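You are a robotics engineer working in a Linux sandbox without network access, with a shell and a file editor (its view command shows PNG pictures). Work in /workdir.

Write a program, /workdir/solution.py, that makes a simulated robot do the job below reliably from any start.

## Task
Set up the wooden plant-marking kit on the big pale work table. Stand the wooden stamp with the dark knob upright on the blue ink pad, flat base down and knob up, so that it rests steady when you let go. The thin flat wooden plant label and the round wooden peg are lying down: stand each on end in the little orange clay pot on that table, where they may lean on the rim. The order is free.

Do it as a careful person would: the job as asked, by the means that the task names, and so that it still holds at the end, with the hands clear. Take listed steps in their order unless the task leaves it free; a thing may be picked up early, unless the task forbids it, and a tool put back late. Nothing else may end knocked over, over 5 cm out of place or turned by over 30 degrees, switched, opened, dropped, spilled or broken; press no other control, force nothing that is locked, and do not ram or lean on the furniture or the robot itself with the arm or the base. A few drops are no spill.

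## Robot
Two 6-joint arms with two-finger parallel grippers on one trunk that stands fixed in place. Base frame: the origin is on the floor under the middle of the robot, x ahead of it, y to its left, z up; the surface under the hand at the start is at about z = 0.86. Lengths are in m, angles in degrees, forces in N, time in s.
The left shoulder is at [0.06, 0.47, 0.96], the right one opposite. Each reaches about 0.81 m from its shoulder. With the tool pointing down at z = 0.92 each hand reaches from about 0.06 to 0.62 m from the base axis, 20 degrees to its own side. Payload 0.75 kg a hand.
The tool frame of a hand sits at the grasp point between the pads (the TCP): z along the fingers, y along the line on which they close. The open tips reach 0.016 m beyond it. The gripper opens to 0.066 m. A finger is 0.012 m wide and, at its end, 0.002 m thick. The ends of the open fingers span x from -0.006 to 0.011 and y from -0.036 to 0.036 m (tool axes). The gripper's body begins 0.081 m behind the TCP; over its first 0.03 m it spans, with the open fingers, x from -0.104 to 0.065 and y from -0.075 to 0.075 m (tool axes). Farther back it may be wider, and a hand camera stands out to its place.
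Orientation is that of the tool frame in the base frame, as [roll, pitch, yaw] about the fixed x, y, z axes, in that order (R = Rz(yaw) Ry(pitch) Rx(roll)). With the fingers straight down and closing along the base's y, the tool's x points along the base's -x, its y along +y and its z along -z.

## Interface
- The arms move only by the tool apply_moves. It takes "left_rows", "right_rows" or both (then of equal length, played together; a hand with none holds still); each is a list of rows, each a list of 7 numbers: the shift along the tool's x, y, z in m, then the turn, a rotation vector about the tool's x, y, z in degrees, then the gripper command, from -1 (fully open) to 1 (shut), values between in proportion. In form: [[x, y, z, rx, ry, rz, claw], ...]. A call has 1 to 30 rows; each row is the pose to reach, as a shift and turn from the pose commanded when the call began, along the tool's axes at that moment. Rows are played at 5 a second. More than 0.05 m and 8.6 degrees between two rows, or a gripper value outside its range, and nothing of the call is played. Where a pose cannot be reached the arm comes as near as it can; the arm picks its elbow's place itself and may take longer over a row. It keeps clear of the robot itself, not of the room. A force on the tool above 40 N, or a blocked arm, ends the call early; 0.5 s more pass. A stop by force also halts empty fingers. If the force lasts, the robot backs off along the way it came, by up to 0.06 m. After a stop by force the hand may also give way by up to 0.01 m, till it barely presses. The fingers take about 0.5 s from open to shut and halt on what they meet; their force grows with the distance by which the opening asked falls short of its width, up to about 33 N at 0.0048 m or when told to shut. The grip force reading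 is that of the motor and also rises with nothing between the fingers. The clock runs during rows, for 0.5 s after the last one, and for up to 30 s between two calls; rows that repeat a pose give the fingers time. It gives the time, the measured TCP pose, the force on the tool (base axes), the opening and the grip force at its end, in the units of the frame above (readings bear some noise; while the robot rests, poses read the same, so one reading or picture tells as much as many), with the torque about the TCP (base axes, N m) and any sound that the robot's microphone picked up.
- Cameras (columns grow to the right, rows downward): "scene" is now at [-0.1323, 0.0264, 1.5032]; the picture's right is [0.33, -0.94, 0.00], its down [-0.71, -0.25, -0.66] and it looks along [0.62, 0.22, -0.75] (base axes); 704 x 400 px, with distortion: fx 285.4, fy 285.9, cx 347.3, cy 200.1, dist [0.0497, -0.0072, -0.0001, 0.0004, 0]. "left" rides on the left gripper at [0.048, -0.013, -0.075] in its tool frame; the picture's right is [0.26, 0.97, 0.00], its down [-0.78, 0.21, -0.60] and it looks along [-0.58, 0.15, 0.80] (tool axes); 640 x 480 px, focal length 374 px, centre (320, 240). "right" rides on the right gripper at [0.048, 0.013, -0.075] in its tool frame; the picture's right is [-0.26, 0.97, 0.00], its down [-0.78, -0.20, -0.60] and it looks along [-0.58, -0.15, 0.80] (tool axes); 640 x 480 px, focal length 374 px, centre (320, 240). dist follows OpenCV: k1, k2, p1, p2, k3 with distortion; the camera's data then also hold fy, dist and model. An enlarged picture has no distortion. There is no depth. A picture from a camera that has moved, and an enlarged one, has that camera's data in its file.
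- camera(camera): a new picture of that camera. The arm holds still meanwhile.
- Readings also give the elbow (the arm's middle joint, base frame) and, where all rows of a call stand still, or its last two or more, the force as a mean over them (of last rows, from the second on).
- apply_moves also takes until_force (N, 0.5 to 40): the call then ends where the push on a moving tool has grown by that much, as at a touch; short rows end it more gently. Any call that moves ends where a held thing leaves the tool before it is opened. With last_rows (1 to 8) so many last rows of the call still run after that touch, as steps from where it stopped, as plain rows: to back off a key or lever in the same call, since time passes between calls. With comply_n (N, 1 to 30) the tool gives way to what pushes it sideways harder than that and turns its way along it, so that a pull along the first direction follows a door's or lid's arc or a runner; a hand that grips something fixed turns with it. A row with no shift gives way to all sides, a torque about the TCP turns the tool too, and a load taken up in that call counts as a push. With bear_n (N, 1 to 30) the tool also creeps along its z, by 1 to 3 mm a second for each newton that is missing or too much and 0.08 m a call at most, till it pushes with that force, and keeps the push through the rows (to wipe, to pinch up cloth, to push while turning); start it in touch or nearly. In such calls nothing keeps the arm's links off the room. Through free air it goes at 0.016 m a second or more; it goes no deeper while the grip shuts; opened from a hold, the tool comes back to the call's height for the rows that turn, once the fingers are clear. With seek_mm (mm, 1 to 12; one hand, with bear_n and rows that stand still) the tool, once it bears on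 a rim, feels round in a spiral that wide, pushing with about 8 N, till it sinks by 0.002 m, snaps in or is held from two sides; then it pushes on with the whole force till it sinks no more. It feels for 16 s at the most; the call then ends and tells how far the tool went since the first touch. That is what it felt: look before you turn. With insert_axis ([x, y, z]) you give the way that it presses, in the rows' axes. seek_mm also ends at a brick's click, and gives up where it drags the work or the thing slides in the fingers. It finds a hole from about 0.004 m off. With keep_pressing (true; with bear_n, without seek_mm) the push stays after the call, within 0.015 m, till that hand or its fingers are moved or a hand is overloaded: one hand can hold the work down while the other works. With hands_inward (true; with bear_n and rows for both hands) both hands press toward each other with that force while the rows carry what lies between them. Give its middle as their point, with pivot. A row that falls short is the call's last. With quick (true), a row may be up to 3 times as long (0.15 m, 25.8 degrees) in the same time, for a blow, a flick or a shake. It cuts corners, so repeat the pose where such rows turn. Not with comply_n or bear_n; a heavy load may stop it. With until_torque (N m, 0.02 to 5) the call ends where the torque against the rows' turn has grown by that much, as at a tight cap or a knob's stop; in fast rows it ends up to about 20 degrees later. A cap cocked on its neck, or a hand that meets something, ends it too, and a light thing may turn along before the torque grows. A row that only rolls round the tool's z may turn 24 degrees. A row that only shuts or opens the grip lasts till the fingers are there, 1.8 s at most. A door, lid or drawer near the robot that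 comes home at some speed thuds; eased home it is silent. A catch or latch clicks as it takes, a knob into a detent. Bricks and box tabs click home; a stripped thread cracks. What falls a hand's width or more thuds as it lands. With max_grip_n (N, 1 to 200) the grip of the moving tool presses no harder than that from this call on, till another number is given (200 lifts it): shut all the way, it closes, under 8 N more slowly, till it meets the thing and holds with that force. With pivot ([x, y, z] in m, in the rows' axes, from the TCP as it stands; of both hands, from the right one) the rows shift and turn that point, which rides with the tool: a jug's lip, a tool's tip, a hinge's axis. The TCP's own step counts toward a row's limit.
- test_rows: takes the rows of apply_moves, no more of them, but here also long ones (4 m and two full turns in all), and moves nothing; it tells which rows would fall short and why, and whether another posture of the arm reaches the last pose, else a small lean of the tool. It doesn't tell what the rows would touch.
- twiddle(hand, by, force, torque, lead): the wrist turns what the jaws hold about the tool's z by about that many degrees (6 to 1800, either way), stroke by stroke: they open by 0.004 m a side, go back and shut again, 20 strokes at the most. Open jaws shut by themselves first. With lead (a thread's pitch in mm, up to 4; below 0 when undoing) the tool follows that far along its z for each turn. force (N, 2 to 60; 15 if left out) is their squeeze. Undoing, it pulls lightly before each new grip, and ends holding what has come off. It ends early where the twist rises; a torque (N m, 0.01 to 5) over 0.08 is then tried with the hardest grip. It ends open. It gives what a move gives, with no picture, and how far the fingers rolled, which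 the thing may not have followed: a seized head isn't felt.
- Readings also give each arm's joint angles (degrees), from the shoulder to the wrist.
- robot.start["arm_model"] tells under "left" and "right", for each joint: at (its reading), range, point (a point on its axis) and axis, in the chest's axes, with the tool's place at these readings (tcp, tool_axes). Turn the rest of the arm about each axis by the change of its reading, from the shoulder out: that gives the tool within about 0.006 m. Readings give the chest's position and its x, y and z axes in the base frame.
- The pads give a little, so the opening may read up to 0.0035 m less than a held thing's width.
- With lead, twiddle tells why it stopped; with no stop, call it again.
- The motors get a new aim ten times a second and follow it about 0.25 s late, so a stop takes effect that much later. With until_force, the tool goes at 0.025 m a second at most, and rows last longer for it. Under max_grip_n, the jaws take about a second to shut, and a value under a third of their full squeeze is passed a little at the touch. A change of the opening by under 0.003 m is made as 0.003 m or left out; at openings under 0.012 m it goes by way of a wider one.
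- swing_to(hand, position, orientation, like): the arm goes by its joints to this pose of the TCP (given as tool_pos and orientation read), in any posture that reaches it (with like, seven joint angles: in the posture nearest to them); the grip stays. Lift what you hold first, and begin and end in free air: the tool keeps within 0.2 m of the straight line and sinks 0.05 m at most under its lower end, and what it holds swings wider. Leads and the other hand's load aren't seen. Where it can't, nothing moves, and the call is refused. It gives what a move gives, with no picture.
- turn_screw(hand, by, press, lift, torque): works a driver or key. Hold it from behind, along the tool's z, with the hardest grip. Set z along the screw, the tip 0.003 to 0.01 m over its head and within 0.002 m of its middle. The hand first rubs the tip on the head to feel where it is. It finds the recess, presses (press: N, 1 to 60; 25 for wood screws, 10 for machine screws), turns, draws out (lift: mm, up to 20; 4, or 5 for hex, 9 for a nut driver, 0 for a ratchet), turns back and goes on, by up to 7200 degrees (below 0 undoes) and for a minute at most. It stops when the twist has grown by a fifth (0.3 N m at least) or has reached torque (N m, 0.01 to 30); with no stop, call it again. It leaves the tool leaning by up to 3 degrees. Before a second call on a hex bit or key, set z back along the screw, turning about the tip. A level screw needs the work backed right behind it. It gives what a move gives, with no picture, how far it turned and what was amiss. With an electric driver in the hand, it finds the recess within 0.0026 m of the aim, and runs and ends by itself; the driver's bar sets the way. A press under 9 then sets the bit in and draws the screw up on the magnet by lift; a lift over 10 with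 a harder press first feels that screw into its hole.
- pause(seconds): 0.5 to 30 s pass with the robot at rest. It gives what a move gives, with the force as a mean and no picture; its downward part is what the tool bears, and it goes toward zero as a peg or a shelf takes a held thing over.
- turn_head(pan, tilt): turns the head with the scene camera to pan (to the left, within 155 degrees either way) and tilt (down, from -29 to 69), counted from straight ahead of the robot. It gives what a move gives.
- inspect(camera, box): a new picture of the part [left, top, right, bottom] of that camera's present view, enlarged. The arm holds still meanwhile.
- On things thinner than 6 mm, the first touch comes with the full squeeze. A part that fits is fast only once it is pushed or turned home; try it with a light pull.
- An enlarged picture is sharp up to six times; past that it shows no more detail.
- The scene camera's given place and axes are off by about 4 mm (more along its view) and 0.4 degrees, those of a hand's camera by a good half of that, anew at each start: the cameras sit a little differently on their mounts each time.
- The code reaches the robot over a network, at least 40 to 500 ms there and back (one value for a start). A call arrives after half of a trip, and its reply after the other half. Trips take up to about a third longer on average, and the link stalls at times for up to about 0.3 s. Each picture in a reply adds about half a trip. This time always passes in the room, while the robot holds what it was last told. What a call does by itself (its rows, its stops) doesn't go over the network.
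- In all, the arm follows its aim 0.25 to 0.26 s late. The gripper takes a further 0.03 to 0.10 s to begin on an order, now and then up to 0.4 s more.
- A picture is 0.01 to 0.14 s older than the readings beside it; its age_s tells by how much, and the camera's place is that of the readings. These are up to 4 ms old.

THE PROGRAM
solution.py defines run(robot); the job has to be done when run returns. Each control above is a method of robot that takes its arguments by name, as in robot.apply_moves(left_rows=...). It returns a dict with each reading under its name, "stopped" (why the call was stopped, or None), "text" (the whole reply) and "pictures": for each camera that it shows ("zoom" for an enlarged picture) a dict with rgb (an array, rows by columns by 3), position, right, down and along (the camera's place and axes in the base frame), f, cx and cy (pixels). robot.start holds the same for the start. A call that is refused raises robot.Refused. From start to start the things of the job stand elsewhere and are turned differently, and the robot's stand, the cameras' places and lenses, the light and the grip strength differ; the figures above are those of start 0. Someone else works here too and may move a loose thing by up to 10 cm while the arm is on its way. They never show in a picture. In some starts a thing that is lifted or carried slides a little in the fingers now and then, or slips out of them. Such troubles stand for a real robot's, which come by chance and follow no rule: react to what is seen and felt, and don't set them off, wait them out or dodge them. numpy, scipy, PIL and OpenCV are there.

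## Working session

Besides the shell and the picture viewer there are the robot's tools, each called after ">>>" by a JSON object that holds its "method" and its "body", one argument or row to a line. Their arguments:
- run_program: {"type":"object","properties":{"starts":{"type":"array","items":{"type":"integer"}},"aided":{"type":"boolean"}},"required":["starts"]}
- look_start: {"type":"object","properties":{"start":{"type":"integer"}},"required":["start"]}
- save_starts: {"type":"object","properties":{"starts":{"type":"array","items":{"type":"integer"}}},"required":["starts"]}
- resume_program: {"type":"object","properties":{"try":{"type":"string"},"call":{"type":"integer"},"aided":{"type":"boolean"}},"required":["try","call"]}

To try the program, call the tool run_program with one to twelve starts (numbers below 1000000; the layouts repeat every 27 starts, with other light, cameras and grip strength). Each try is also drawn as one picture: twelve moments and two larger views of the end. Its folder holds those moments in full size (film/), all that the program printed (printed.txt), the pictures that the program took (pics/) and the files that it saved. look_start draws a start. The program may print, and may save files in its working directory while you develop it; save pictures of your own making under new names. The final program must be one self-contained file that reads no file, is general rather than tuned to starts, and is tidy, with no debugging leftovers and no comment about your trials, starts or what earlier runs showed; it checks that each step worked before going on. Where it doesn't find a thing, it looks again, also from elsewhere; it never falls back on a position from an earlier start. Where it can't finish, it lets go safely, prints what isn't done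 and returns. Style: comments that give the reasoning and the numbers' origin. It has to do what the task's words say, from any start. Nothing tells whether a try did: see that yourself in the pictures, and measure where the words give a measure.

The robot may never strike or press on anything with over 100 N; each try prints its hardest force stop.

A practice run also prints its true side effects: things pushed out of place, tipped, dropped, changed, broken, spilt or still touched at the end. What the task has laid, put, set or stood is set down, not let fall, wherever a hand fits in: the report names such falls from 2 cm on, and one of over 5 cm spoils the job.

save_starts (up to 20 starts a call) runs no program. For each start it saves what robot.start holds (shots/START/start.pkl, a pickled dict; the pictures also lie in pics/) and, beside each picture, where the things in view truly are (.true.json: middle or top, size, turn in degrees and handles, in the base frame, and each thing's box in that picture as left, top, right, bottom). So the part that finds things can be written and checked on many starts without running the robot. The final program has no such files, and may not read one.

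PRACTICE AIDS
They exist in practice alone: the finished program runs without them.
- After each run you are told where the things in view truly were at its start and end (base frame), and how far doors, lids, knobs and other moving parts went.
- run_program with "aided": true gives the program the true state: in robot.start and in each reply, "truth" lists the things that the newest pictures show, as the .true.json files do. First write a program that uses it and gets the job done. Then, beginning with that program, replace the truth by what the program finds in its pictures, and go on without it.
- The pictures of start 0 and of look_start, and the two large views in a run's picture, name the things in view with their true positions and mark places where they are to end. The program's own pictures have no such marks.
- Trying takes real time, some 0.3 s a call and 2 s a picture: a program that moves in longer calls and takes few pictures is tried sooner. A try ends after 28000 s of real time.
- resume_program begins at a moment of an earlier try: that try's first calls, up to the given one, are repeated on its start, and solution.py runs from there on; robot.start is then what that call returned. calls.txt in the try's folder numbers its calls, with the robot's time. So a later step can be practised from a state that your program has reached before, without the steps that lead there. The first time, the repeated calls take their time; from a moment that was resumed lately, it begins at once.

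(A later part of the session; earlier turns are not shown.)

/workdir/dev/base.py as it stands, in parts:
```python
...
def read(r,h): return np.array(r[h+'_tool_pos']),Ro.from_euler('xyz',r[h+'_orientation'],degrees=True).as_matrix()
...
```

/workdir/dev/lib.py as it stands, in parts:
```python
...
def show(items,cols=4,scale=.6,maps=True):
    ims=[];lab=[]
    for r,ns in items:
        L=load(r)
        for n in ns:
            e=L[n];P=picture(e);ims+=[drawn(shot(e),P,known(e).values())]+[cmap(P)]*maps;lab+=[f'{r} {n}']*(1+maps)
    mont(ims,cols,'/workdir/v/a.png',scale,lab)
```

View /workdir/v/a.png

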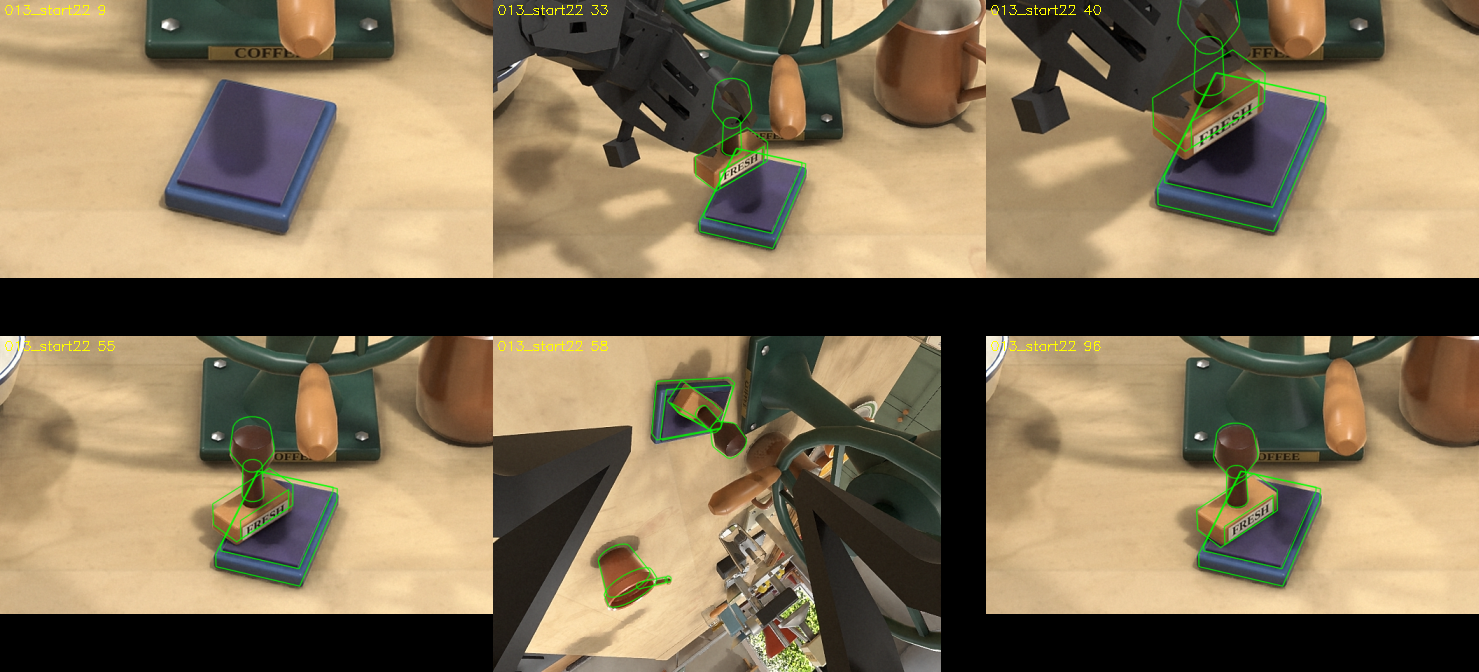

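```bash
cd /workdir && cat dev/tp.py; cat dev/ed.py; cat dev/sm.py; grep -n "" runs/013_start14/events.txt | sed -n '45,140p' | cut -c1-170
```

```text
import sys,json,glob,pickle,time
src=''.join(open(f'src/{f}.py').read() for f in('a_geom','b_arm','c_plan'));exec(src)
np.set_printoptions(precision=2,suppress=True,linewidth=200)
NAMES={'rubber stamp':'stamp','ink pad':'pad','dolly peg':'peg','seedling pot':'pot','plant label':'label'}
def true_thing(t):
    k=NAMES[t['name']];x,y,z=t['centre']
    if k in('peg','label'):return Thing(k,shift(x,y,z)@turn(Z,t['yaw']+(90 if k=='label' else 0))@turn(Y,90)@shift(z=-HEIGHT[k]/2))
    return Thing(k,shift(x,y,TABLE)@turn(Z,t['yaw']))
def mills(gx,gy):
    return [Solid(shift(),(gx-.037,gy-.2,.8),(1.2,gy+.7,1.45)),Solid(shift(),(gx-.067,-1.5,.8),(1.2,gy-.2,1.45))]+[
      Solid(shift(gx,gy+dy,z)@turn(Y,90),(-.017,-.017,-.125),(.017,.017,0),True) for dy,z in((0,.965),(.4,.925))]
class R_:pass
def layout(s):
    T={}
    for ss in(s,s+27):
      for f in glob.glob(f'shots/{ss}/pics/*.true.json'):
        for t in json.load(open(f))['things']:T[t['name']]=t
    g=T['coffee mill crank']['pivot'] if 'coffee mill crank' in T else np.array(T['grain mill crank']['pivot'])-[0,.4,0]
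    r=R_();r.start=pickle.load(open(f'shots/{s}/start.pkl','rb'))
    return {NAMES[n]:true_thing(T[n]) for n in NAMES},mills(g[0]+.022,g[1]),r
if __name__=='__main__':
  for s in map(int,sys.argv[1:]) if sys.argv[1:] else range(27):
    W,fix,r=layout(s);A=[Arm(r,h) for h in('left','right')];o=[];t0=time.time()
    for k in('stamp','peg','label'):
        sol=fix+[x for n in W if n not in(k,GOAL[k]) for x in W[n].solids()]
        eye=np.array([-.12,0,1.51]);S=Site(W[GOAL[k]],sol,eye,np.zeros(12))
        if k=='peg':S=S._replace(side_costs=sides_taken([plan_transfer(a,W['label'],S._replace(solids=fix+[x for n in('pad','stamp') for x in W[n].solids()])) for a in A]))
        P=min((plan_transfer(a,W[k],S) for a in A),key=lambda p:p.cost);a=P.arm
        if not np.isfinite(P.cost):o.append(k+' NONE');continue
        a.held=in_hand(W[k],P.grasp);a.read_pose=shift(z=HOVER)@P.grasp;a.opening=WIDTH[k]
        c,tool=plan_goal(a,S)
        try:n=len(plan_route(a,a.joints_for(shift(z=CARRY_IN[k])@tool),sol+W[GOAL[k]].solids()))
        except Setback:n=-1
        tl=lambda T:np.degrees(np.arccos(-T[2,2]))
        rev=k!='stamp' and a.held.moved(P.grasp).pose[:3,2]@W[k].pose[:3,2]<0
        W[k]=a.held.moved(tool);ln=W[k].lean
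        if k=='peg':
            z=W[k].pose[:3,2];h=np.degrees(np.arctan2(z[1],z[0]));W[k]=Thing(k,shift(*W[k].at(0))@turn(Z,h)@turn(Y,18))
        o.append('%s %s%s c%.1f t%2.0f>%2.0f ln%2.0f n%2d'%(k[:3],a.side[0],'R' if rev else ' ',P.cost,tl(P.grasp),tl(tool),ln,n)+(' x%+d'%np.sign(a.held.at(0)[0]) if k!='stamp' else ''));a.held=None
    print(s,' | '.join(o),'%.0fs'%(time.time()-t0))
def sub(f,*pairs):
    s=open(f'/workdir/src/{f}.py').read()
    for a,b in pairs:
        if isinstance(a,tuple):
            i=s.index(a[0]);j=s.index(a[1],i) if a[1] else len(s);s=s[:i]+b+s[j:]
        else:
            assert s.count(a)==1,(f,a,s.count(a));s=s.replace(a,b)
    open(f'/workdir/src/{f}.py','w').write(s)
# short summary of runs: python3 dev/sm.py 009
import sys,glob,re
for d in sorted(glob.glob(f'/workdir/runs/{sys.argv[1]}*'),key=lambda d:int(d.split('start')[1])):
    ev=open(d+'/events.txt').read().split('\n');o=[]
    for l in ev:
        w=l.split()
        if len(w)<3:continue
        if w[2]=='lower':o.append('lo%s%s'%(w[3][0],re.findall(r'-?\d+\.?\d*',l.split('[')[1])[2]))
        if w[2]=='grip' and w[3]=='0.000':o.append('g%.1f'%(float(w[5])*1000))
        if w[2]=='plan_goal':o.append('c'+w[4])
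        if w[2]=='measure_hold':o.append('mh'+','.join('%.0f'%float(x) for x in re.findall(r'-?\d+\.?\d*',l.split('foot')[1])[:6]))
        if w[2]=='in_place' and w[3]!='True':o.append('B'+w[3])
        if w[2]=='confirm' and re.search('[1-9]',l.split('confirm')[1]):o.append('SL'+l.split('confirm')[1].replace(' ',''))
        if w[2]=='search_pot':o.append('%s:%s/%s'%(w[3][0],w[-3],w[-2][1:]))
        if w[2]=='plan_transfer' and w[3]=='left':o.append('|'+w[4])
        if w[2] in('PRINT','STOPPED'):o.append('<%s %s>'%(w[0],' '.join(w[3:]).replace('Trying again: ','')[:34]))
    print(d.split('/')[-1],' '.join(o))
45: 52  84.5 look right peg ['pad', 'peg', 'pot', 'stamp'] [-9.1  0.6  1.4] mm [ 1.2  1.2 -0.8] deg
46: 52  84.5 confirm [ 0. -0. -0.]
47: 53  88.9 travel right [ 39.  39.  66. -36.  75. -86.] miss [ 1.1 -0.2 -0.1 -0.5  0.1  0.5] open 0.0660
48: 54  90.6 grip 0.040 -> 0.0400 0.1 N
49: 55  90.6 look right peg [] [0. 0. 0.] mm [0. 0. 0.] deg
50: 56  90.6 in_place False peg
51: 56  90.6 PRINT Trying again: the peg is not where it was.
52: 58 100.1 travel right [-22. -25.  95.   0. 109. -22.] miss [-1.7  0.3 -0.2  0.3  0.1 -1.2] open 0.0400
53: 59 101.8 grip 0.066 -> 0.0660 0.0 N
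54: 61 101.8 find pad [471.2 168.8 867.5] lean 0
55: 61 101.8 find pot [572. -72. 894.] lean 0
56: 62 101.8 find stamp [467.8 168.2 911. ] lean 0
57: 63 101.8 find peg [ 557.3 -313.8  867. ] lean 90
58: 63 101.8 find label [ 299.3 -133.6  862. ] lean 90
59: 63 101.8 plan_transfer left label cost inf tilt 10
60: 63 101.8 plan_transfer right label cost 0.5 tilt 20
61: 63 101.8 plan_transfer left peg cost inf tilt 10
62: 63 101.8 plan_transfer right peg cost 2.4 tilt 28
63: 65 115.2 travel right [   6.   22.   62.   10.   85. -123.] miss [ 0.2  0.2  0.3 -0.4 -0.2 -0. ] open 0.0660
64: 66 115.2 look right peg ['label', 'pad', 'peg', 'pot', 'stamp'] [-1.9  0.6  1.2] mm [ 0.1  0.  -0.1] deg
65: 66 115.2 confirm [-0.  0.  0.]
66: 67 118.8 travel right [  31.   24.   88.  -30.   59. -100.] miss [ 0.4 -0.3  0.1  0.2 -0.5  1.1] open 0.0660
67: 68 120.5 grip 0.040 -> 0.0400 0.1 N
68: 69 120.5 look right peg ['peg'] [-0.5 -0.7  0.4] mm [-0.   0.  -0.1] deg
69: 69 120.5 confirm [ 0. -0. -0.]
70: 72 124.7 settle [ 518.  -286.7  895.3] miss [ 2.7 -0.6  0. ] mm [ 0.1  0.  -0.1] deg
71: 73 124.7 look right peg ['peg'] [-0.2 -0.2  1.1] mm [-0.  -0.1 -0. ] deg
72: 73 124.7 confirm [ 0. -0. -0.]
73: 75 127.3 settle [ 518.  -286.7  889.3] miss [-1.   0.6 -0.9] mm [-0.2  0.3  0.4] deg
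74: 80 132.6 lower True [-0.1  0.2 -3.7] mm [-0.1 -0.2 -0.1] deg F [0.3, 0.8, 7.3]
75: 81 134.2 grip 0.000 -> 0.0132 31.1 N
76: 82 136.3 plan_goal cost 1.0 tilt 56
77: 84 143.1 travel right [ 30.  33.  60.  44.  46. -65.] miss [ 0.   0.   0.3  0.2 -0.2 -0.2] open 0.0132
78: 85 143.1 look right pot [] [0. 0. 0.] mm [0. 0. 0.] deg
79: 86 143.1 in_place True pot
80: 86 143.1 measure_hold tool frame foot [-5.4 -2.  -2.7] mm [ 0.1 -1.1  0. ] deg, middle [-4.9 -2.  -3.5]
81: 88 146.4 settle [ 557.9  -61.1 1046.3] miss [-0.5 -0.5 -0.5] mm [0.  0.1 0.1] deg
82: 92 151.8 settle [557.9 -61.1 979.3] miss [ 0.1 -0.2  1.1] mm [-0.  -0.2  0. ] deg
83: 94 152.9 in_place True pot
84: 99 158.7 lower True [ 1.1 -0.  -6.1] mm [ 0.3  0.1 -0.8] deg F [-2.7, -1.2, 3.9]
85:100 160.8 grip 0.030 -> 0.0301 0.1 N
86:103 170.4 travel right [-22. -24.  95.   0. 110. -22.] miss [-2.2 -0.9  0.2  1.4  0.1 -2.2] open 0.0301
87:104 172.1 grip 0.066 -> 0.0660 0.1 N
88:106 172.1 find pad [471.2 168.8 867.5] lean 0
89:106 172.1 find pot [572. -72. 894.] lean 0
90:107 172.1 find stamp [468.  168.3 911. ] lean 0
91:107 172.1 find None
92:107 172.1 find label [ 299.3 -133.6  862. ] lean 90
93:108 172.1 search_pot peg [569.  -67.7 916.9] lean 2 c0.61 s0.86
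94:108 172.1 plan_transfer left label cost inf tilt 10
95:108 172.1 plan_transfer right label cost 6.4 tilt 20
96:109 182.3 travel right [46.  6. 86.  7. 90. -6.] miss [-0.5 -0.8  0.4  0.1 -0.3  0.2] open 0.0660
97:110 182.3 look right label ['label', 'pad', 'pot', 'stamp'] [ 3.9 -2.   0.2] mm [-0.1 -0.4  0.2] deg
98:110 182.3 confirm [0. 0. 0.]
99:111 185.4 travel right [47. 37. 64.  9. 97. 26.] miss [ 0.4  0.5 -0.4 -0.3  0.   0.1] open 0.0660
100:112 187.0 grip 0.044 -> 0.0440 0.1 N
101:113 187.0 look right label ['label'] [ 2.7 -0.7 -0. ] mm [0.1 0.1 0. ] deg
102:113 187.0 confirm [0. 0. 0.]
103:116 191.1 settle [ 348.9 -115.4  895.9] miss [ 0.1 -0.7 -1.1] mm [-0.1  0.2 -0.4] deg
104:117 191.1 look right label ['label'] [ 0.5 -0.1 -0.9] mm [ 0.  -0.   0.1] deg
105:117 191.1 confirm [0. 0. 0.]
106:119 193.8 settle [ 348.9 -115.4  889.9] miss [-0.5 -0.   0. ] mm [-0.1 -0.2  0.2] deg
107:125 200.3 lower True [ 1.2 -1.1 -7.4] mm [ 0.1  0.2 -0.4] deg F [6.2, 1.6, 8.1]
108:126 202.0 grip 0.000 -> 0.0169 30.8 N
109:127 204.1 plan_goal cost 6.8 tilt 62
110:128 209.2 travel right [ 49.  40.  48. -55.  59.  69.] miss [-0.   0.1 -0.1  0.3  0.1  0.3] open 0.0169
111:129 209.2 look right pot [] [0. 0. 0.] mm [0. 0. 0.] deg
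112:130 209.2 in_place True pot
113:130 209.2 measure_hold tool frame foot [0. 0. 0.] mm [0. 0. 0.] deg, middle [0. 0. 0.]
114:130 209.2 settle [ 582.   -72.7 1067.2] miss [-0.2  0.2 -2. ] mm [ 0.4  0.3 -0.3] deg
115:131 212.3 settle [ 582.   -72.7 1000.2] miss [-0.7  0.6  0.2] mm [-0.2  0.  -0.1] deg
116:133 213.4 in_place False pot
117:135 217.9 travel right [ 49.  40.  43. -52.  62.  63.] miss [ 0.   0.3 -1.   0.2  0.4  0.2] open 0.0169
118:138 217.9 find pot [559.9 -70.5 894. ] lean 0
119:138 217.9 plan_goal cost 6.3 tilt 62
120:139 221.3 travel right [ 51.  38.  52. -56.  59.  71.] miss [ 0.   1.  -0.5  0.2  0.1 -0.6] open 0.0169
121:140 221.3 look right pot [] [0. 0. 0.] mm [0. 0. 0.] deg
122:141 221.3 in_place True pot
123:141 221.3 measure_hold tool frame foot [0. 0. 0.] mm [0. 0. 0.] deg, middle [0. 0. 0.]
124:142 223.4 settle [ 569.9  -71.2 1067.2] miss [-0.9 -0.1  0.7] mm [ 0.3 -0.2 -0. ] deg
125:146 228.7 settle [ 569.9  -71.2 1000.2] miss [ 2.3 -2.3  1.6] mm [-0.3 -0.4 -0.3] deg
126:148 229.7 in_place False pot
127:150 234.4 travel right [ 51.  38.  46. -53.  62.  66.] miss [-0.1  0.6  0.3  1.2 -0.1  0.3] open 0.0169
128:153 234.4 find pot [555.6 -67.1 894. ] lean 0
129:153 234.4 plan_goal cost 6.2 tilt 62
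130:154 237.7 travel right [ 51.  38.  51. -57.  61.  71.] miss [-0.   0.1  0.5  0.3 -0.2 -0.2] open 0.0169
131:155 237.7 look right pot [] [0. 0. 0.] mm [0. 0. 0.] deg
132:156 237.7 in_place True pot
133:156 237.7 measure_hold tool frame foot [0. 0. 0.] mm [0. 0. 0.] deg, middle [0. 0. 0.]
134:160 243.2 settle [ 565.6  -68.  1067.2] miss [-1.9 -0.8  0.6] mm [ 0.4 -0.1  0.1] deg
135:163 247.4 settle [ 565.6  -68.  1000.2] miss [ 1.  -0.   0.4] mm [ 0.1  0.  -0.2] deg
136:165 248.4 in_place True pot
137:170 254.3 lower False [ -0.2  -0.4 -14. ] mm [ 0.  -0.  -0.3] deg F [2.0, 3.9, 7.1]
138:171 256.4 grip 0.034 -> 0.0339 0.1 N
139:174 266.8 travel right [-22. -25.  95.   0. 110. -22.] miss [-1.4 -1.3  1.   0.6 -0.3 -0.5] open 0.0339
140:175 269.3 grip 0.066 -> 0.0660 0.0 N
```

View /workdir/runs/013_start14/film.png

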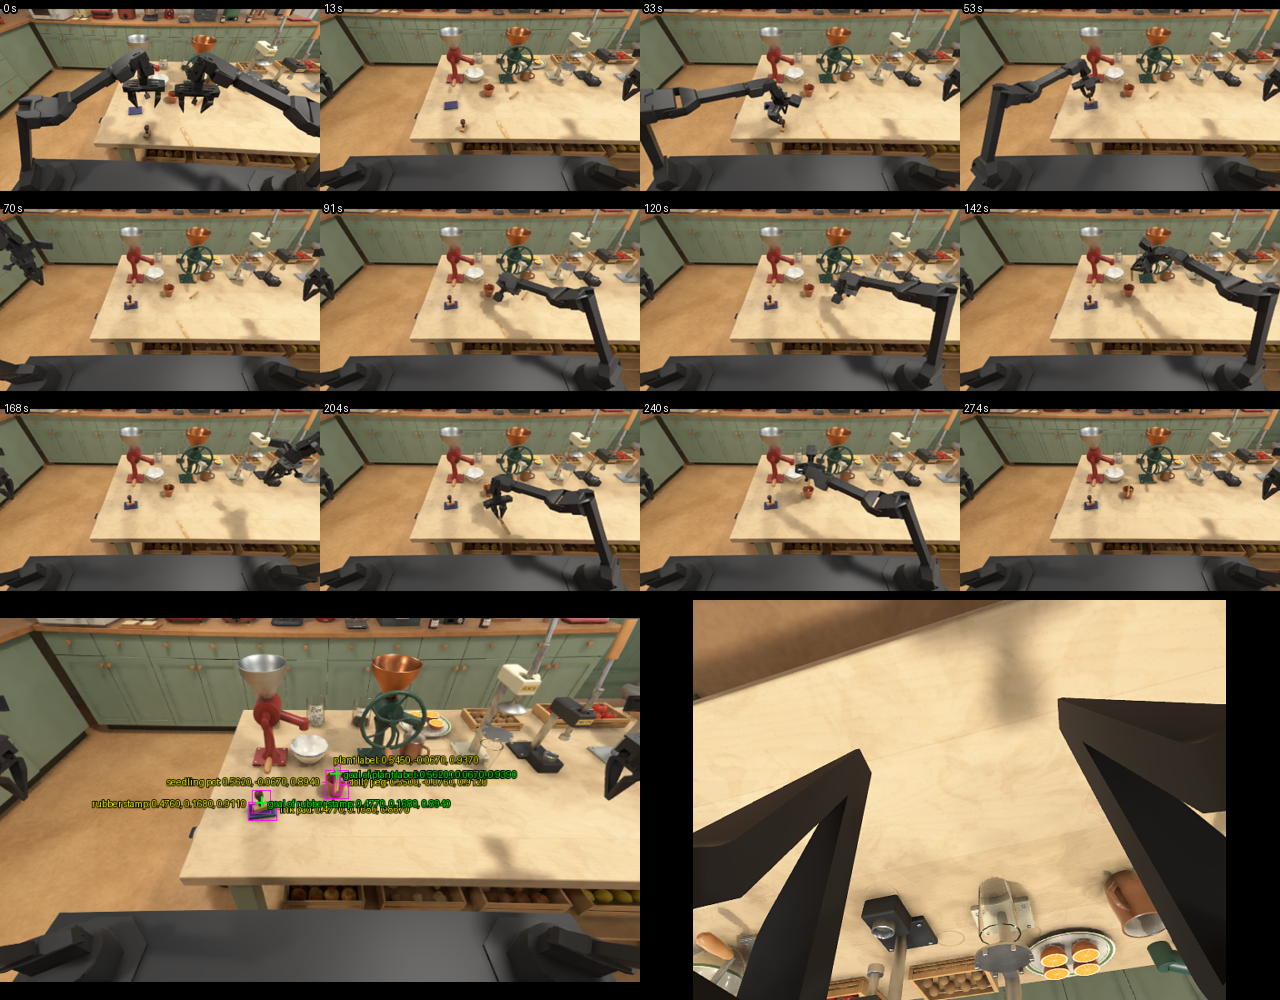

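```bash
cd /workdir && tail -12 runs/013_start14/events.txt | cut -c1-150; python3 -c "
exec(open('dev/lib.py').read())
show([('013_start14',[86,94,108,129,130,133,141,148,165,179])],4,.6,False)"
```

```text
174 266.8 travel right [-22. -25.  95.   0. 110. -22.] miss [-1.4 -1.3  1.   0.6 -0.3 -0.5] open 0.0339
175 269.3 grip 0.066 -> 0.0660 0.0 N
177 269.3 find pad [471.2 168.8 867.5] lean 0
177 269.3 find pot [555.6 -67.1 894. ] lean 0
178 269.3 find stamp [468.  168.3 911. ] lean 0
178 269.3 find None
178 269.3 find None
179 269.3 search_pot peg [552.5 -68.6 917. ] lean 178 c0.70 s0.87
179 269.3 search_pot label [532.4 -68.1 924.6] lean 16 c0.68 s0.76
179 269.3 search_pot label [537.5 -73.8 918. ] lean 32 c0.53 s0.54
179 269.3 PRINT Done: the stamp stands on the pad, the peg and the label in the pot.
179 269.3 cpu 25
```

View /workdir/v/a.png

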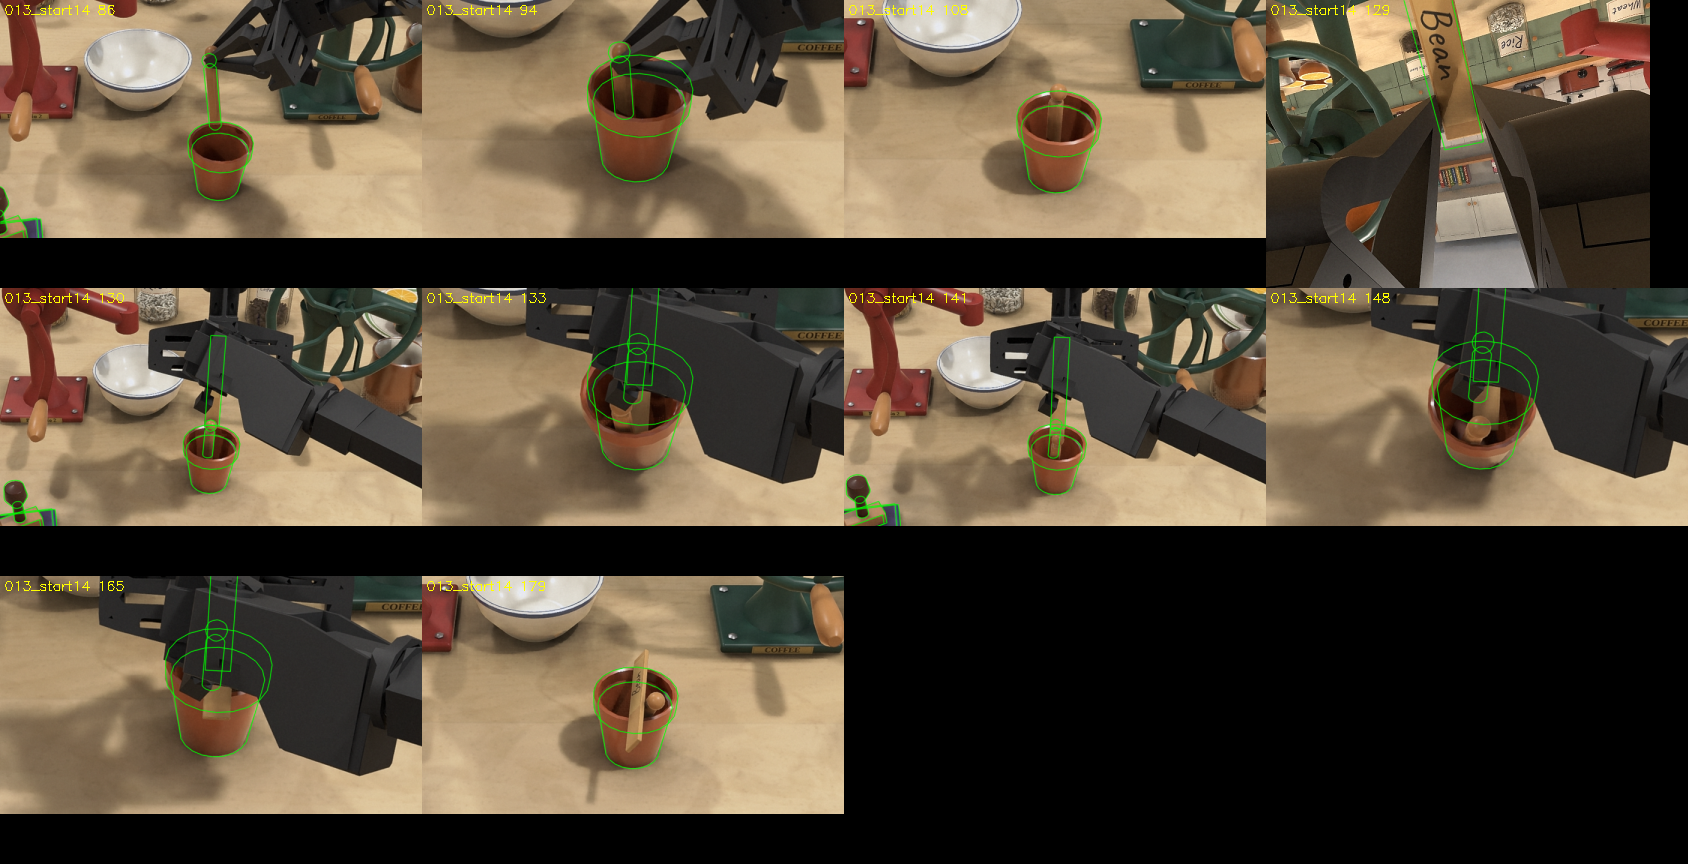

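```bash
cd /workdir && for r in 009 011 012 013; do python3 dev/sm.py $r; done | cut -c1-420
```

```text
009_start4 |stamp g23.5 c0.6 mh-2,1,1,1,-2,2 loT-10.9 |peg loT-6.1 g10.9 c0.9 mh3,0,-1,-0,0,-0 loF-12.1 p:14/0.70 |label loT-5.7 g17.1 c2.4 mh-4,2,-1,-0,0,0 loF-15.3 p:14/0.68 l:28/0.74 p:14/0.68 <124 Done: the stamp stands on the pad,>
009_start5 |stamp g22.3 c0.4 mh8,2,-8,-0,6,-0 loT-12.5 |peg loT-4.8 g10.7 c0.9 mh-4,1,4,-0,-0,0 loF-13. p:167/0.63 |label loT-9.7 g16.8 c2.4 mh-0,1,5,0,0,0 loF-13.4 p:23/0.76 l:21/0.74 l:23/0.78 <126 Done: the stamp stands on the pad,>
009_start6 |stamp <14 the stamp is not where it was.> |stamp g22.9 c0.9 mh6,4,-1,-0,1,0 loT-2.7 |peg <55 the peg is not where it was.> |peg loT-9.8 g11.1 c2.2 mh-1,-2,-3,0,-0,-0 loT-4.1 p:19/0.39 |label loT-7.1 g17.0 c3.5 mh-0,1,2,-0,0,-0 loF-14. p:20/0.75 l:21/0.80 p:14/0.45 <150 Done: the stamp stands on the pad,>
009_start7 |stamp g22.5 c0.3 mh4,-0,-1,0,3,-0 loT-12.3 |peg loT-9.6 g13.0 c1.1 mh-4,1,5,-0,-3,1 loF-13.9 p:1/0.51 |label loT-2.3 g16.8 c5.5 mh0,0,0,0,0,0 loF-14.5 p:162/0.60 l:32/0.79 p:0/0.51 <135 Done: the stamp stands on the pad,>
009_start8 |stamp g22.0 c0.4 mh2,3,-0,-0,4,2 loT-11.9 |peg <52 the peg is not where it was.> |peg loT-9.9 g10.8 c2.2 mh-1,1,5,-0,-3,0 <92 the right arm was stopped: None.> loT3.4 |peg loT-3.6 g10.8 c1.5 mh-2,2,2,-0,-1,0 loF-11.5 p:17/0.71 |label loT-9.5 g16.9 c2.7 mh-7,0,10,-0,-5,0 loT-8.7 p:15/0.75 l:19/0.84 p:12/0.73 <187 Done: the stamp stands on the pad,>
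009_start9 |stamp g22.5 c0.5 mh-8,-3,1,1,-8,2 c0.1 mh-2,-2,1,2,-2,1 loT-12.1 |peg loT-4.2 g11.1 c2.7 mh-7,-1,9,0,-7,-0 c1.7 mh-0,-0,-1,0,-0,-0 loT-3.6 p:17/0.58 |label loT-7.9 g16.9 c3.8 mh-3,-0,3,-0,-1,0 loF-11.7 p:12/0.67 l:25/0.92 p:12/0.67 <130 Done: the stamp stands on the pad,>
011_start10 |stamp g22.1 c0.3 mh-2,2,-2,-0,0,-0 loT-7.6 |peg loT-5.5 g10.9 c1.2 mh-5,1,11,-0,-7,0 loT-10.1 p:16/0.58 |label loT-6.7 g17.0 c2.9 mh-2,0,1,0,-0,0 loF-13.2 p:15/0.73 l:24/0.87 p:11/0.61 <127 Done: the stamp stands on the pad,>
011_start11 |stamp g22.4 c0.3 mh2,2,-2,-0,-1,0 loT-8.8 |peg <56 the peg is not where it was.> |peg loT-5.8 g10.9 c1.3 mh-1,-0,-2,0,-0,-0 loF-13.8 p:12/0.52 |label loT-7.3 g16.8 c3.3 mh2,0,0,0,-1,-0 loF-12.8 p:150/0.75 l:25/0.75 p:17/0.74 <144 Done: the stamp stands on the pad,>
011_start12 |stamp g23.3 c0.4 mh-4,-6,1,1,-6,0 c0.1 mh-5,-1,0,1,-5,0 loT-13. |peg loT-11.3 g10.8 c0.8 mh-7,3,7,-0,-7,1 c0.3 mh-0,-0,-0,0,-0,-0 loF-13.7 p:12/0.61 |label loT-14.9 g16.8 c1.8 mh2,-4,3,0,-4,-0 loF-14.9 p:159/0.77 l:21/0.88 p:168/0.65 <131 Done: the stamp stands on the pad,>
011_start13 |stamp g23.5 c0.5 mh-1,-1,1,1,1,1 loT-7.8 |peg loT-11.4 g10.8 c2.1 mh-1,5,29,-0,-14,0 c0.2 mh-11,-4,-8,0,-1,0 loT-10.7 p:179/0.57 |label <97 the label is not where it was.> p:179/0.57 |label loT-10.4 g16.8 c1.9 mh-2,-2,0,0,-1,-0 loF-13.1 p:178/0.41 l:19/0.65 p:179/0.66 <144 Done: the stamp stands on the pad,>
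011_start14 |stamp g23.5 c0.7 mh2,1,0,-1,3,-0 loT-13.8 |peg loT-4.8 g11.0 c1.3 mh-6,-3,-3,0,-2,-0 loT-2.7 p:23/0.62 |label loT-11.4 g16.9 c6.3 mh-3,-1,0,0,-1,-0 loF-12.8 p:20/0.63 |label <133 the label is not where it was.> p:20/0.63 |label <142 the label is not where it was.> p:20/0.63 |label loT-10.3 g0.0 <170 the label is not properly in the f> p:20/0.63 l:28/0.84 p:20/0.63 <179 Done: the stamp stands on the pad,>
011_start15 |stamp g22.4 c0.8 mh1,1,1,-0,2,0 loT-12.4 |peg loT-5.4 g10.9 c1.6 mh0,0,1,-0,-2,1 loT-9.3 p:11/0.64 |label loT-9.6 g16.8 c1.9 mh0,-0,-0,0,-0,-0 loT-8.5 p:18/0.66 l:25/0.86 p:11/0.65 <132 Done: the stamp stands on the pad,>
011_start16 |stamp g23.0 c0.3 mh2,-2,0,0,-2,-1 loT-11.6 |peg loT-13.9 g10.8 c1.9 mh-2,-2,1,0,-2,0 loF-11.8 p:3/0.46 |label loT-10. g16.6 c3.6 mh0,0,0,0,0,0 loF-13.2 p:24/0.48 l:31/0.75 p:2/0.51 <134 Done: the stamp stands on the pad,>
011_start18 |stamp g23.8 c0.6 mh-3,1,2,0,-2,-1 loT-16. |peg loT-10.8 g10.9 c0.8 mh2,-0,3,-0,0,0 loF-11.2 p:16/0.52 |label <96 the label is not where it was.> p:17/0.26 p:15/0.35 |label loT-12.5 g16.9 c2.1 mh0,-1,5,0,-1,-0 loF-14.2 p:25/0.83 l:22/0.78 l:24/0.75 <152 Done: the stamp stands on the pad,>
012_start17 |stamp g23.9 c2.3 mh0,-1,0,0,0,-1 loT-15.3 |peg loT-6.9 g10.9 c2.2 mh0,-0,-1,0,1,-0 loF-13.2 p:12/0.71 |label loT0.8 g0.0 <111 the label is not properly in the f> p:12/0.72 |label loT-11.6 g17.0 c3.3 mh-4,-1,8,1,-4,-0 loF-12.1 p:20/0.64 l:24/0.82 p:20/0.64 <166 Done: the stamp stands on the pad,>
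012_start19 |stamp g24.0 c0.7 mh-2,0,-0,-0,-1,-0 loT-10.5 |peg loT-6.1 g11.0 c1.0 mh0,-0,4,0,-0,0 loF-12.7 p:165/0.69 |label loT-4. g17.0 c2.9 mh-1,-1,1,-0,-1,-0 loT-0.3 p:22/0.47 l:26/0.79 p:179/0.46 <133 Done: the stamp stands on the pad,>
012_start20 |stamp g23.4 c0.1 mh0,0,2,-0,-1,0 loT-17.2 |peg <62 the peg is not where it was.> |peg loT-6.3 g10.8 c0.8 mh-1,1,7,0,-4,-0 loF-10.8 p:13/0.65 |label loT-11.7 g16.7 c2.6 mh0,0,0,0,0,0 loF-13.1 p:15/0.56 l:24/0.82 p:20/0.66 <159 Done: the stamp stands on the pad,>
012_start21 |stamp g23.5 c0.4 mh-0,0,-5,0,-4,-0 loT-6.1 |peg loT-11.1 g10.9 c1.4 mh-2,2,-1,-0,-1,-0 loF-11.2 p:16/0.75 |label loT-11.2 g16.8 c4.6 mh1,-3,3,0,0,-0 loF-13.4 p:16/0.74 l:16/0.76 p:16/0.74 <136 Done: the stamp stands on the pad,>
012_start22 |stamp <19 the stamp is not where it was.> |stamp <30 the stamp is not where it was.> |stamp <41 the stamp is not where it was.> |peg loT-7.3 g10.6 c0.9 mh-1,-2,2,0,-0,-1 loF-13.2 p:19/0.79 |label loT-10.6 g16.7 c5.9 mh-0,-0,1,0,1,0 loF-12.8 p:19/0.82 l:24/0.82 l:24/0.82 |stamp <143 the stamp is not where it was.> p:19/0.82 l:24/0.82 p:19/0.82 |stamp <155 the stamp is not where it was.> p:19/0.82 l:24/0.8
012_start23 |stamp g22.2 c0.5 mh-6,-4,0,1,-7,1 c0.1 c0.2 mh8,-0,-0,0,6,0 c0.0 mh1,-0,-0,0,0,0 loT-11.2 |peg loT-6.1 g10.8 c2.0 mh-1,-2,0,0,-0,-1 loF-11.1 p:13/0.72 |label loT-11. g16.9 c3.6 mh2,-0,-2,0,1,-0 loF-13.5 p:13/0.72 l:22/0.81 p:13/0.72 <143 Done: the stamp stands on the pad,>
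012_start24 |stamp g22.8 c0.4 mh2,3,-7,-1,2,0 loT-10.3 |peg loT-14. g10.9 c0.9 mh0,0,0,0,0,0 loT-3.5 p:13/0.78 |label <100 the label is not where it was.> p:13/0.78 |label loT-4.4 g0.0 <126 the label is not properly in the f> p:13/0.78 |label loT-4.7 g0.0 <152 the label is not properly in the f> p:13/0.78 |label loT-6.1 g0.0 <178 the label is not properly in the f> <179 stopped in row 1 (left hand): the > <179 the le
012_start25 |stamp g24.4 c0.3 mh1,-0,-2,0,0,1 loT-14.2 |peg loT-6.5 g10.7 c2.6 mh0,0,0,0,0,0 loF-12.3 p:23/0.67 |label loT-11. g17.0 c7.5 mh-0,-0,3,0,-1,0 loF-14. p:23/0.65 l:17/0.83 p:23/0.65 <131 Done: the stamp stands on the pad,>
012_start26 |stamp g24.1 c0.5 mh-3,0,-0,-0,-2,-1 loT-9.8 |peg <54 the peg is not where it was.> |peg loT-6.5 g10.9 c1.1 mh-3,-2,-1,0,0,-0 loF-12.4 p:155/0.60 |label loT-5.4 g16.8 c5.0 mh0,0,0,0,0,0 loT3.2 p:18/0.53 l:25/0.76 p:22/0.60 <148 Done: the stamp stands on the pad,>
013_start3 |stamp g23.4 c0.3 mh2,-0,-0,0,2,-0 loT-7.9 |label |peg loT-6.8 g10.8 c0.9 mh0,0,0,0,0,0 BNone loF-11.2 p:20/0.70 |label loT-10.3 g16.8 c5.1 mh-3,2,-1,-0,0,0 loF-13.1 p:17/0.68 l:23/0.76 p:17/0.68 <127 Done: the stamp stands on the pad,>
013_start14 |stamp g23.3 c0.7 mh1,1,0,-1,3,-0 loT-8.4 |label |peg BFalse <56 the peg is not where it was.> |label |peg loT-3.7 g13.2 c1.0 mh-5,-2,-3,0,-1,0 loT-6.1 p:2/0.61 |label loT-7.4 g16.9 c6.8 mh0,0,0,0,0,0 BFalse c6.3 mh0,0,0,0,0,0 BFalse c6.2 mh0,0,0,0,0,0 loF-14. p:178/0.70 l:16/0.68 l:32/0.53 <179 Done: the stamp stands on the pad,>
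013_start16 |stamp g23.0 c0.3 mh1,-1,0,0,-2,-1 loT-13.5 |label |peg BFalse <54 the peg is not where it was.> |label |peg loT-12.6 g10.8 c5.7 mh-4,-1,3,0,-4,-0 loF-10.9 p:13/0.61 |label BNone <110 the label is not where it was.> p:13/0.62 |label loT-13.1 g16.9 c7.6 mh7,2,1,0,-1,0 loF-14. p:13/0.53 l:25/0.52 l:26/0.43 <165 Done: the stamp stands on the pad,>
013_start17 |stamp g24.5 c3.0 mh-1,-1,0,1,-0,-1 loT-13.1 |label |peg SL[17.1.10.] loT-4.3 g10.9 c2.3 mh0,0,0,0,0,0 loF-13.7 p:165/0.72 |label loT-7. g17.0 c3.8 mh0,2,3,-0,-3,1 loT-9.1 p:16/0.78 l:23/0.86 p:165/0.71 <138 Done: the stamp stands on the pad,>
013_start21 |stamp g22.7 c0.3 mh0,0,0,0,0,0 loT-12.4 |label |peg loT-8.7 g10.9 c3.3 mh0,0,0,0,0,0 loT-9.3 p:12/0.79 |label SL[-14.6-16.5-0.] SL[14.616.50.] loT-11. g16.8 c6.7 mh0,-1,1,0,-0,-0 loF-11.9 p:13/0.78 l:20/0.72 l:20/0.72 <137 Done: the stamp stands on the pad,>
013_start22 |stamp g23.9 c14.0 mh-1,1,-2,-0,0,0 loT-12.8 |stamp g23.6 c11.8 mh-2,1,0,-0,-1,0 loT-10.8 |stamp g23.2 c12.0 mh-1,1,2,0,-2,0 loT-2.6 |label |peg loT-6.1 g11.0 c0.9 mh-1,-3,2,0,1,-1 loF-12.5 p:161/0.75 |label loT-10.3 g16.7 c4.7 mh-1,-0,1,-0,0,0 loF-14.5 p:19/0.76 l:23/0.84 p:19/0.76 |stamp g23.2 c12.6 mh-3,2,-1,-0,-2,-0 loT-8.6 p:19/0.77 l:23/0.84 p:19/0.77 |stamp g0.0 <280 the stamp is not properly in th
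013_start23 |stamp g22.4 c0.6 mh-3,-2,2,0,-6,1 c0.1 mh-2,-0,1,-0,-2,1 loT-14.7 |label |peg loT-4.9 g10.8 c2.3 mh0,1,-1,-0,-0,0 loF-13.7 p:25/0.73 |label SL[-3.9-17.6-0.] loT-9.9 g16.3 <107 stopped in row 3 (right hand): the> <107 the right arm was stopped (stopped> p:25/0.73 |label SL[-4.8-17.3-0.] SL[1.96.70.] loT-12.7 g16.7 c3.2 mh12,3,-6,-0,2,0 loT-8.9 p:21/0.75 l:30/0.44 l:30/0.44 <161 Done: the stamp stands on t
013_start24 |stamp g22.3 c0.4 mh1,5,-6,-2,2,1 loT-7.6 |label |peg loT-9. g10.9 c1.1 mh0,0,0,0,0,0 loT-5.3 p:14/0.74 |label loT-4.2 g16.8 <104 stopped in row 6 (left hand): the > <104 the left arm was stopped (stopped > p:14/0.74 |label loT-5.6 g16.9 c3.3 mh-3,3,-1,-0,0,-0 loT-6.5 p:14/0.72 l:30/0.70 l:30/0.70 <155 Done: the stamp stands on the pad,>
```

```bash
cd /workdir && for s in 23 21 17 24; do echo == $s; grep -E "find (label|peg) |confirm|look .* (label|peg)|STOPPED|grip 0.000|lower" runs/013_start$s/events.txt | awk '$1>45' | cut -c1-140; done | grep -v "confirm \[ *-\?0\. *-\?0\. *-\?0\.\]" | head -90
```

```text
== 23
 51  58.6 find peg [ 464.1 -235.6  867. ] lean 90
 51  58.6 find label [ 290.5 -133.9  862. ] lean 90
 54  69.7 look right peg ['label', 'pad', 'peg', 'pot', 'stamp'] [ 4.5 -9.2  2.3] mm [-1.5 -1.6 -0.6] deg
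 57  75.7 look right peg ['peg'] [-1.9  0.  -0.7] mm [-0.2  0.   0. ] deg
 59  77.0 look right peg ['peg'] [-0.3  0.1  0.5] mm [-0.2  0.  -0.1] deg
 65  82.2 lower True [ 0.1 -0.6 -4.9] mm [-0.2 -0.2 -0.3] deg F [-4.6, -3.8, 6.9]
 66  83.6 grip 0.000 -> 0.0108 31.8 N
 80  99.7 lower False [ -0.7  -0.2 -13.7] mm [-0.   0.2 -0.1] deg F [-10.4, -8.5, 4.1]
 88 113.4 find label [ 290.5 -133.9  862. ] lean 90
 91 122.5 look right label ['label', 'pot'] [ 0.  -1.3  1.4] mm [-0.2 -0.2  0.3] deg
 94 126.9 look right label ['label'] [ 1.8  1.3 -2.2] mm [ 0.2 -0.1  0.1] deg
 94 126.9 confirm [ -3.9 -17.6  -0. ]
 96 128.2 look right label ['label'] [-0.1 -0.8 -0.9] mm [ 0.  -0.1  0. ] deg
105 135.5 lower True [ 0.3  0.7 -9.9] mm [ 0.3 -0.2  0. ] deg F [-3.8, -4.8, 8.7]
106 136.8 grip 0.000 -> 0.0163 32.4 N
107 138.5 STOPPED stopped in row 3 (right hand): the held thing left the tool; the commanded pose is now the measured one
115 147.6 find label [ 290.4 -132.2  862. ] lean 90
118 157.2 look right label ['label', 'pot'] [-1.4 -0.6  0.8] mm [0.1 0.  0.1] deg
121 161.6 look right label ['label'] [ 1.2  1.1 -0.9] mm [0.1 0.  0. ] deg
121 161.6 confirm [ -4.8 -17.3  -0. ]
123 162.9 look right label ['label'] [-0.1 -0.1 -0.8] mm [-0. -0.  0.] deg
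123 162.9 confirm [1.9 6.7 0. ]
135 172.6 lower True [  0.    0.1 -12.7] mm [ 0.6 -0.1  0. ] deg F [-3.3, -4.3, 10.5]
136 174.0 grip 0.000 -> 0.0167 31.6 N
152 193.7 lower True [-0.1  0.4 -8.9] mm [-0.1 -0.9  0.2] deg F [0.4, -1.3, 2.9]
== 21
 48  69.9 find peg [ 365.7 -144.9  867. ] lean 90
 48  69.9 find label [474.1 134.5 862. ] lean 90
 51  84.7 look left peg ['label', 'peg', 'pot'] [-3.   1.4 -5.6] mm [ 0.5  0.1 -0.8] deg
 54  91.3 look left peg ['peg'] [ 1.4 -0.3 -0.8] mm [0.1 0.1 0.2] deg
 59  96.9 look left peg ['peg'] [-0.2  0.2  1. ] mm [-0.1  0.   0. ] deg
 67 106.2 lower True [ 1.7 -0.7 -8.7] mm [-0.3 -0.   0.4] deg F [-6.8, 15.3, 2.8]
 68 107.9 grip 0.000 -> 0.0109 32.1 N
 82 129.1 lower True [-0.6 -0.3 -9.3] mm [-1.1  0.6  0.2] deg F [-8.9, 9.7, -1.2]
 90 143.1 find label [474.1 134.5 862. ] lean 90
 94 155.6 look left label ['label', 'pot'] [ 1.9  2.9 -0. ] mm [ 0.  -0.4  0.1] deg
 97 160.2 look left label ['label'] [ 0.3  2.1 -0.8] mm [-0.2  0.2 -0.2] deg
 97 160.2 confirm [-14.6 -16.5  -0. ]
100 163.5 look left label ['label'] [-0.1  0.1 -0.6] mm [-0.  -0.  -0.1] deg
100 163.5 confirm [14.6 16.5  0. ]
111 176.4 lower True [  0.2  -1.2 -11. ] mm [ 0.2 -0.2 -0.8] deg F [-11.9, 17.5, 5.3]
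112 178.1 grip 0.000 -> 0.0168 32.6 N
128 201.0 lower False [ -0.2  -1.6 -11.9] mm [-0.2 -0.3 -0.2] deg F [3.8, -2.9, 8.0]
== 17
 52  69.8 find peg [ 495.9 -221.4  867. ] lean 90
 52  69.8 find label [419.9 -42.1 862. ] lean 90
 55  81.8 look right peg ['label', 'peg', 'pot', 'stamp'] [1.4 8.  3. ] mm [ 0.8  0.8 -1.5] deg
 58  87.8 look right peg ['peg'] [ 1.1 -2.2 -0.8] mm [-0.1  0.3 -0.5] deg
 60  89.6 look right peg ['peg'] [ 0.1 -0.   0.4] mm [ 0.  -0.1 -0.1] deg
 60  89.6 confirm [17.   1.1  0. ]
 67  97.1 lower True [ 0.7 -0.6 -4.3] mm [ 0.2 -0.2 -0.4] deg F [-3.4, -0.8, 8.2]
 68  98.7 grip 0.000 -> 0.0109 24.7 N
 82 117.9 lower False [  0.4  -1.9 -13.7] mm [-0.4 -0.3 -0.3] deg F [-15.1, -9.8, 1.7]
 90 131.8 find label [419.9 -42.1 862. ] lean 90
 94 143.9 look left label ['label', 'pad', 'pot', 'stamp'] [-0.7 -3.1  2.2] mm [-0.4 -0.3  0. ] deg
 97 147.6 look left label ['label'] [ 0.6  0.2 -0.2] mm [ 0.  0. -0.] deg
102 152.4 look left label ['label'] [ 0.2  0.1 -0.4] mm [-0.  0. -0.] deg
110 160.7 lower True [ 0.1 -0.2 -7. ] mm [-0.4 -0.   0.2] deg F [0.9, -1.2, 6.3]
111 162.2 grip 0.000 -> 0.0170 25.0 N
129 186.8 lower True [ 0.7  0.5 -9.1] mm [ 0.5  0.1 -0.1] deg F [-11.5, 10.8, 0.3]
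== 24
 46  52.4 find peg [300.5  45.4 867. ] lean 90
 46  52.4 find label [325.1 345.7 862. ] lean 90
 49  65.0 look right peg ['label', 'pad', 'peg', 'stamp'] [-1.1  7.6  7.6] mm [ 1.  -3.   0.4] deg
 53  72.8 look right peg ['peg'] [-3.1 -3.2 -2.5] mm [-0.4 -0.3  0.6] deg
 55  74.2 look right peg ['peg'] [-0.1  0.  -1.4] mm [-0.1 -0.1  0.1] deg
 63  81.1 lower True [ 0.5 -0.3 -9. ] mm [ 0.2 -0.1  0.2] deg F [-0.7, -0.1, 4.2]
 64  82.5 grip 0.000 -> 0.0109 32.3 N
 80 100.4 lower True [-0.1 -0.5 -5.3] mm [ 0.1 -0.  -0. ] deg F [-2.8, -9.1, -0.1]
 88 115.3 find label [325.1 345.7 862. ] lean 90
 91 124.9 look left label ['label', 'pad', 'stamp'] [ 1.5 -5.9  1.7] mm [-0.6 -0.  -0.1] deg
 94 128.2 look left label ['label'] [ 3.7 -1.6 -0.5] mm [-0.3  0.1 -0.2] deg
 96 129.7 look left label ['label'] [ 0.3 -0.2 -0.3] mm [-0.   0.  -0.1] deg
102 134.9 lower True [ 1.3  0.5 -4.2] mm [-0.2 -0.6  0.1] deg F [-0.4, 7.4, 14.0]
103 136.3 grip 0.000 -> 0.0168 31.8 N
104 138.6 STOPPED stopped in row 6 (left hand): the held thing left the tool; the commanded pose is now the measured one
112 147.7 find label [319.9 350.1 862. ] lean 90
115 157.4 look left label ['label', 'pad', 'stamp'] [-1.2  2.6  1.5] mm [0.1 0.1 0.2] deg
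118 160.9 look left label ['label'] [ 0.9 -0.6 -0.7] mm [ 0.  0. -0.] deg
120 162.2 look left label ['label'] [ 0.   0.3 -0.5] mm [-0.  0.  0.] deg
127 168.1 lower True [ 0.8  0.1 -5.6] mm [-0.1 -0.2  0.2] deg F [-3.8, 2.0, 9.7]
128 169.6 grip 0.000 -> 0.0169 32.3 N
145 190.3 lower True [-0.  -0.3 -6.5] mm [-0.  -0.5 -0.2] deg F [1.0, -4.5, 0.8]
```

```bash
cd /workdir && python3 -c "
exec(open('dev/lib.py').read())
show([('013_start23',[94,96,121,123]),('013_start21',[97,100]),('013_start17',[60]),('013_start24',[96])],4,.6,True)"
```

```text
(no output)
```

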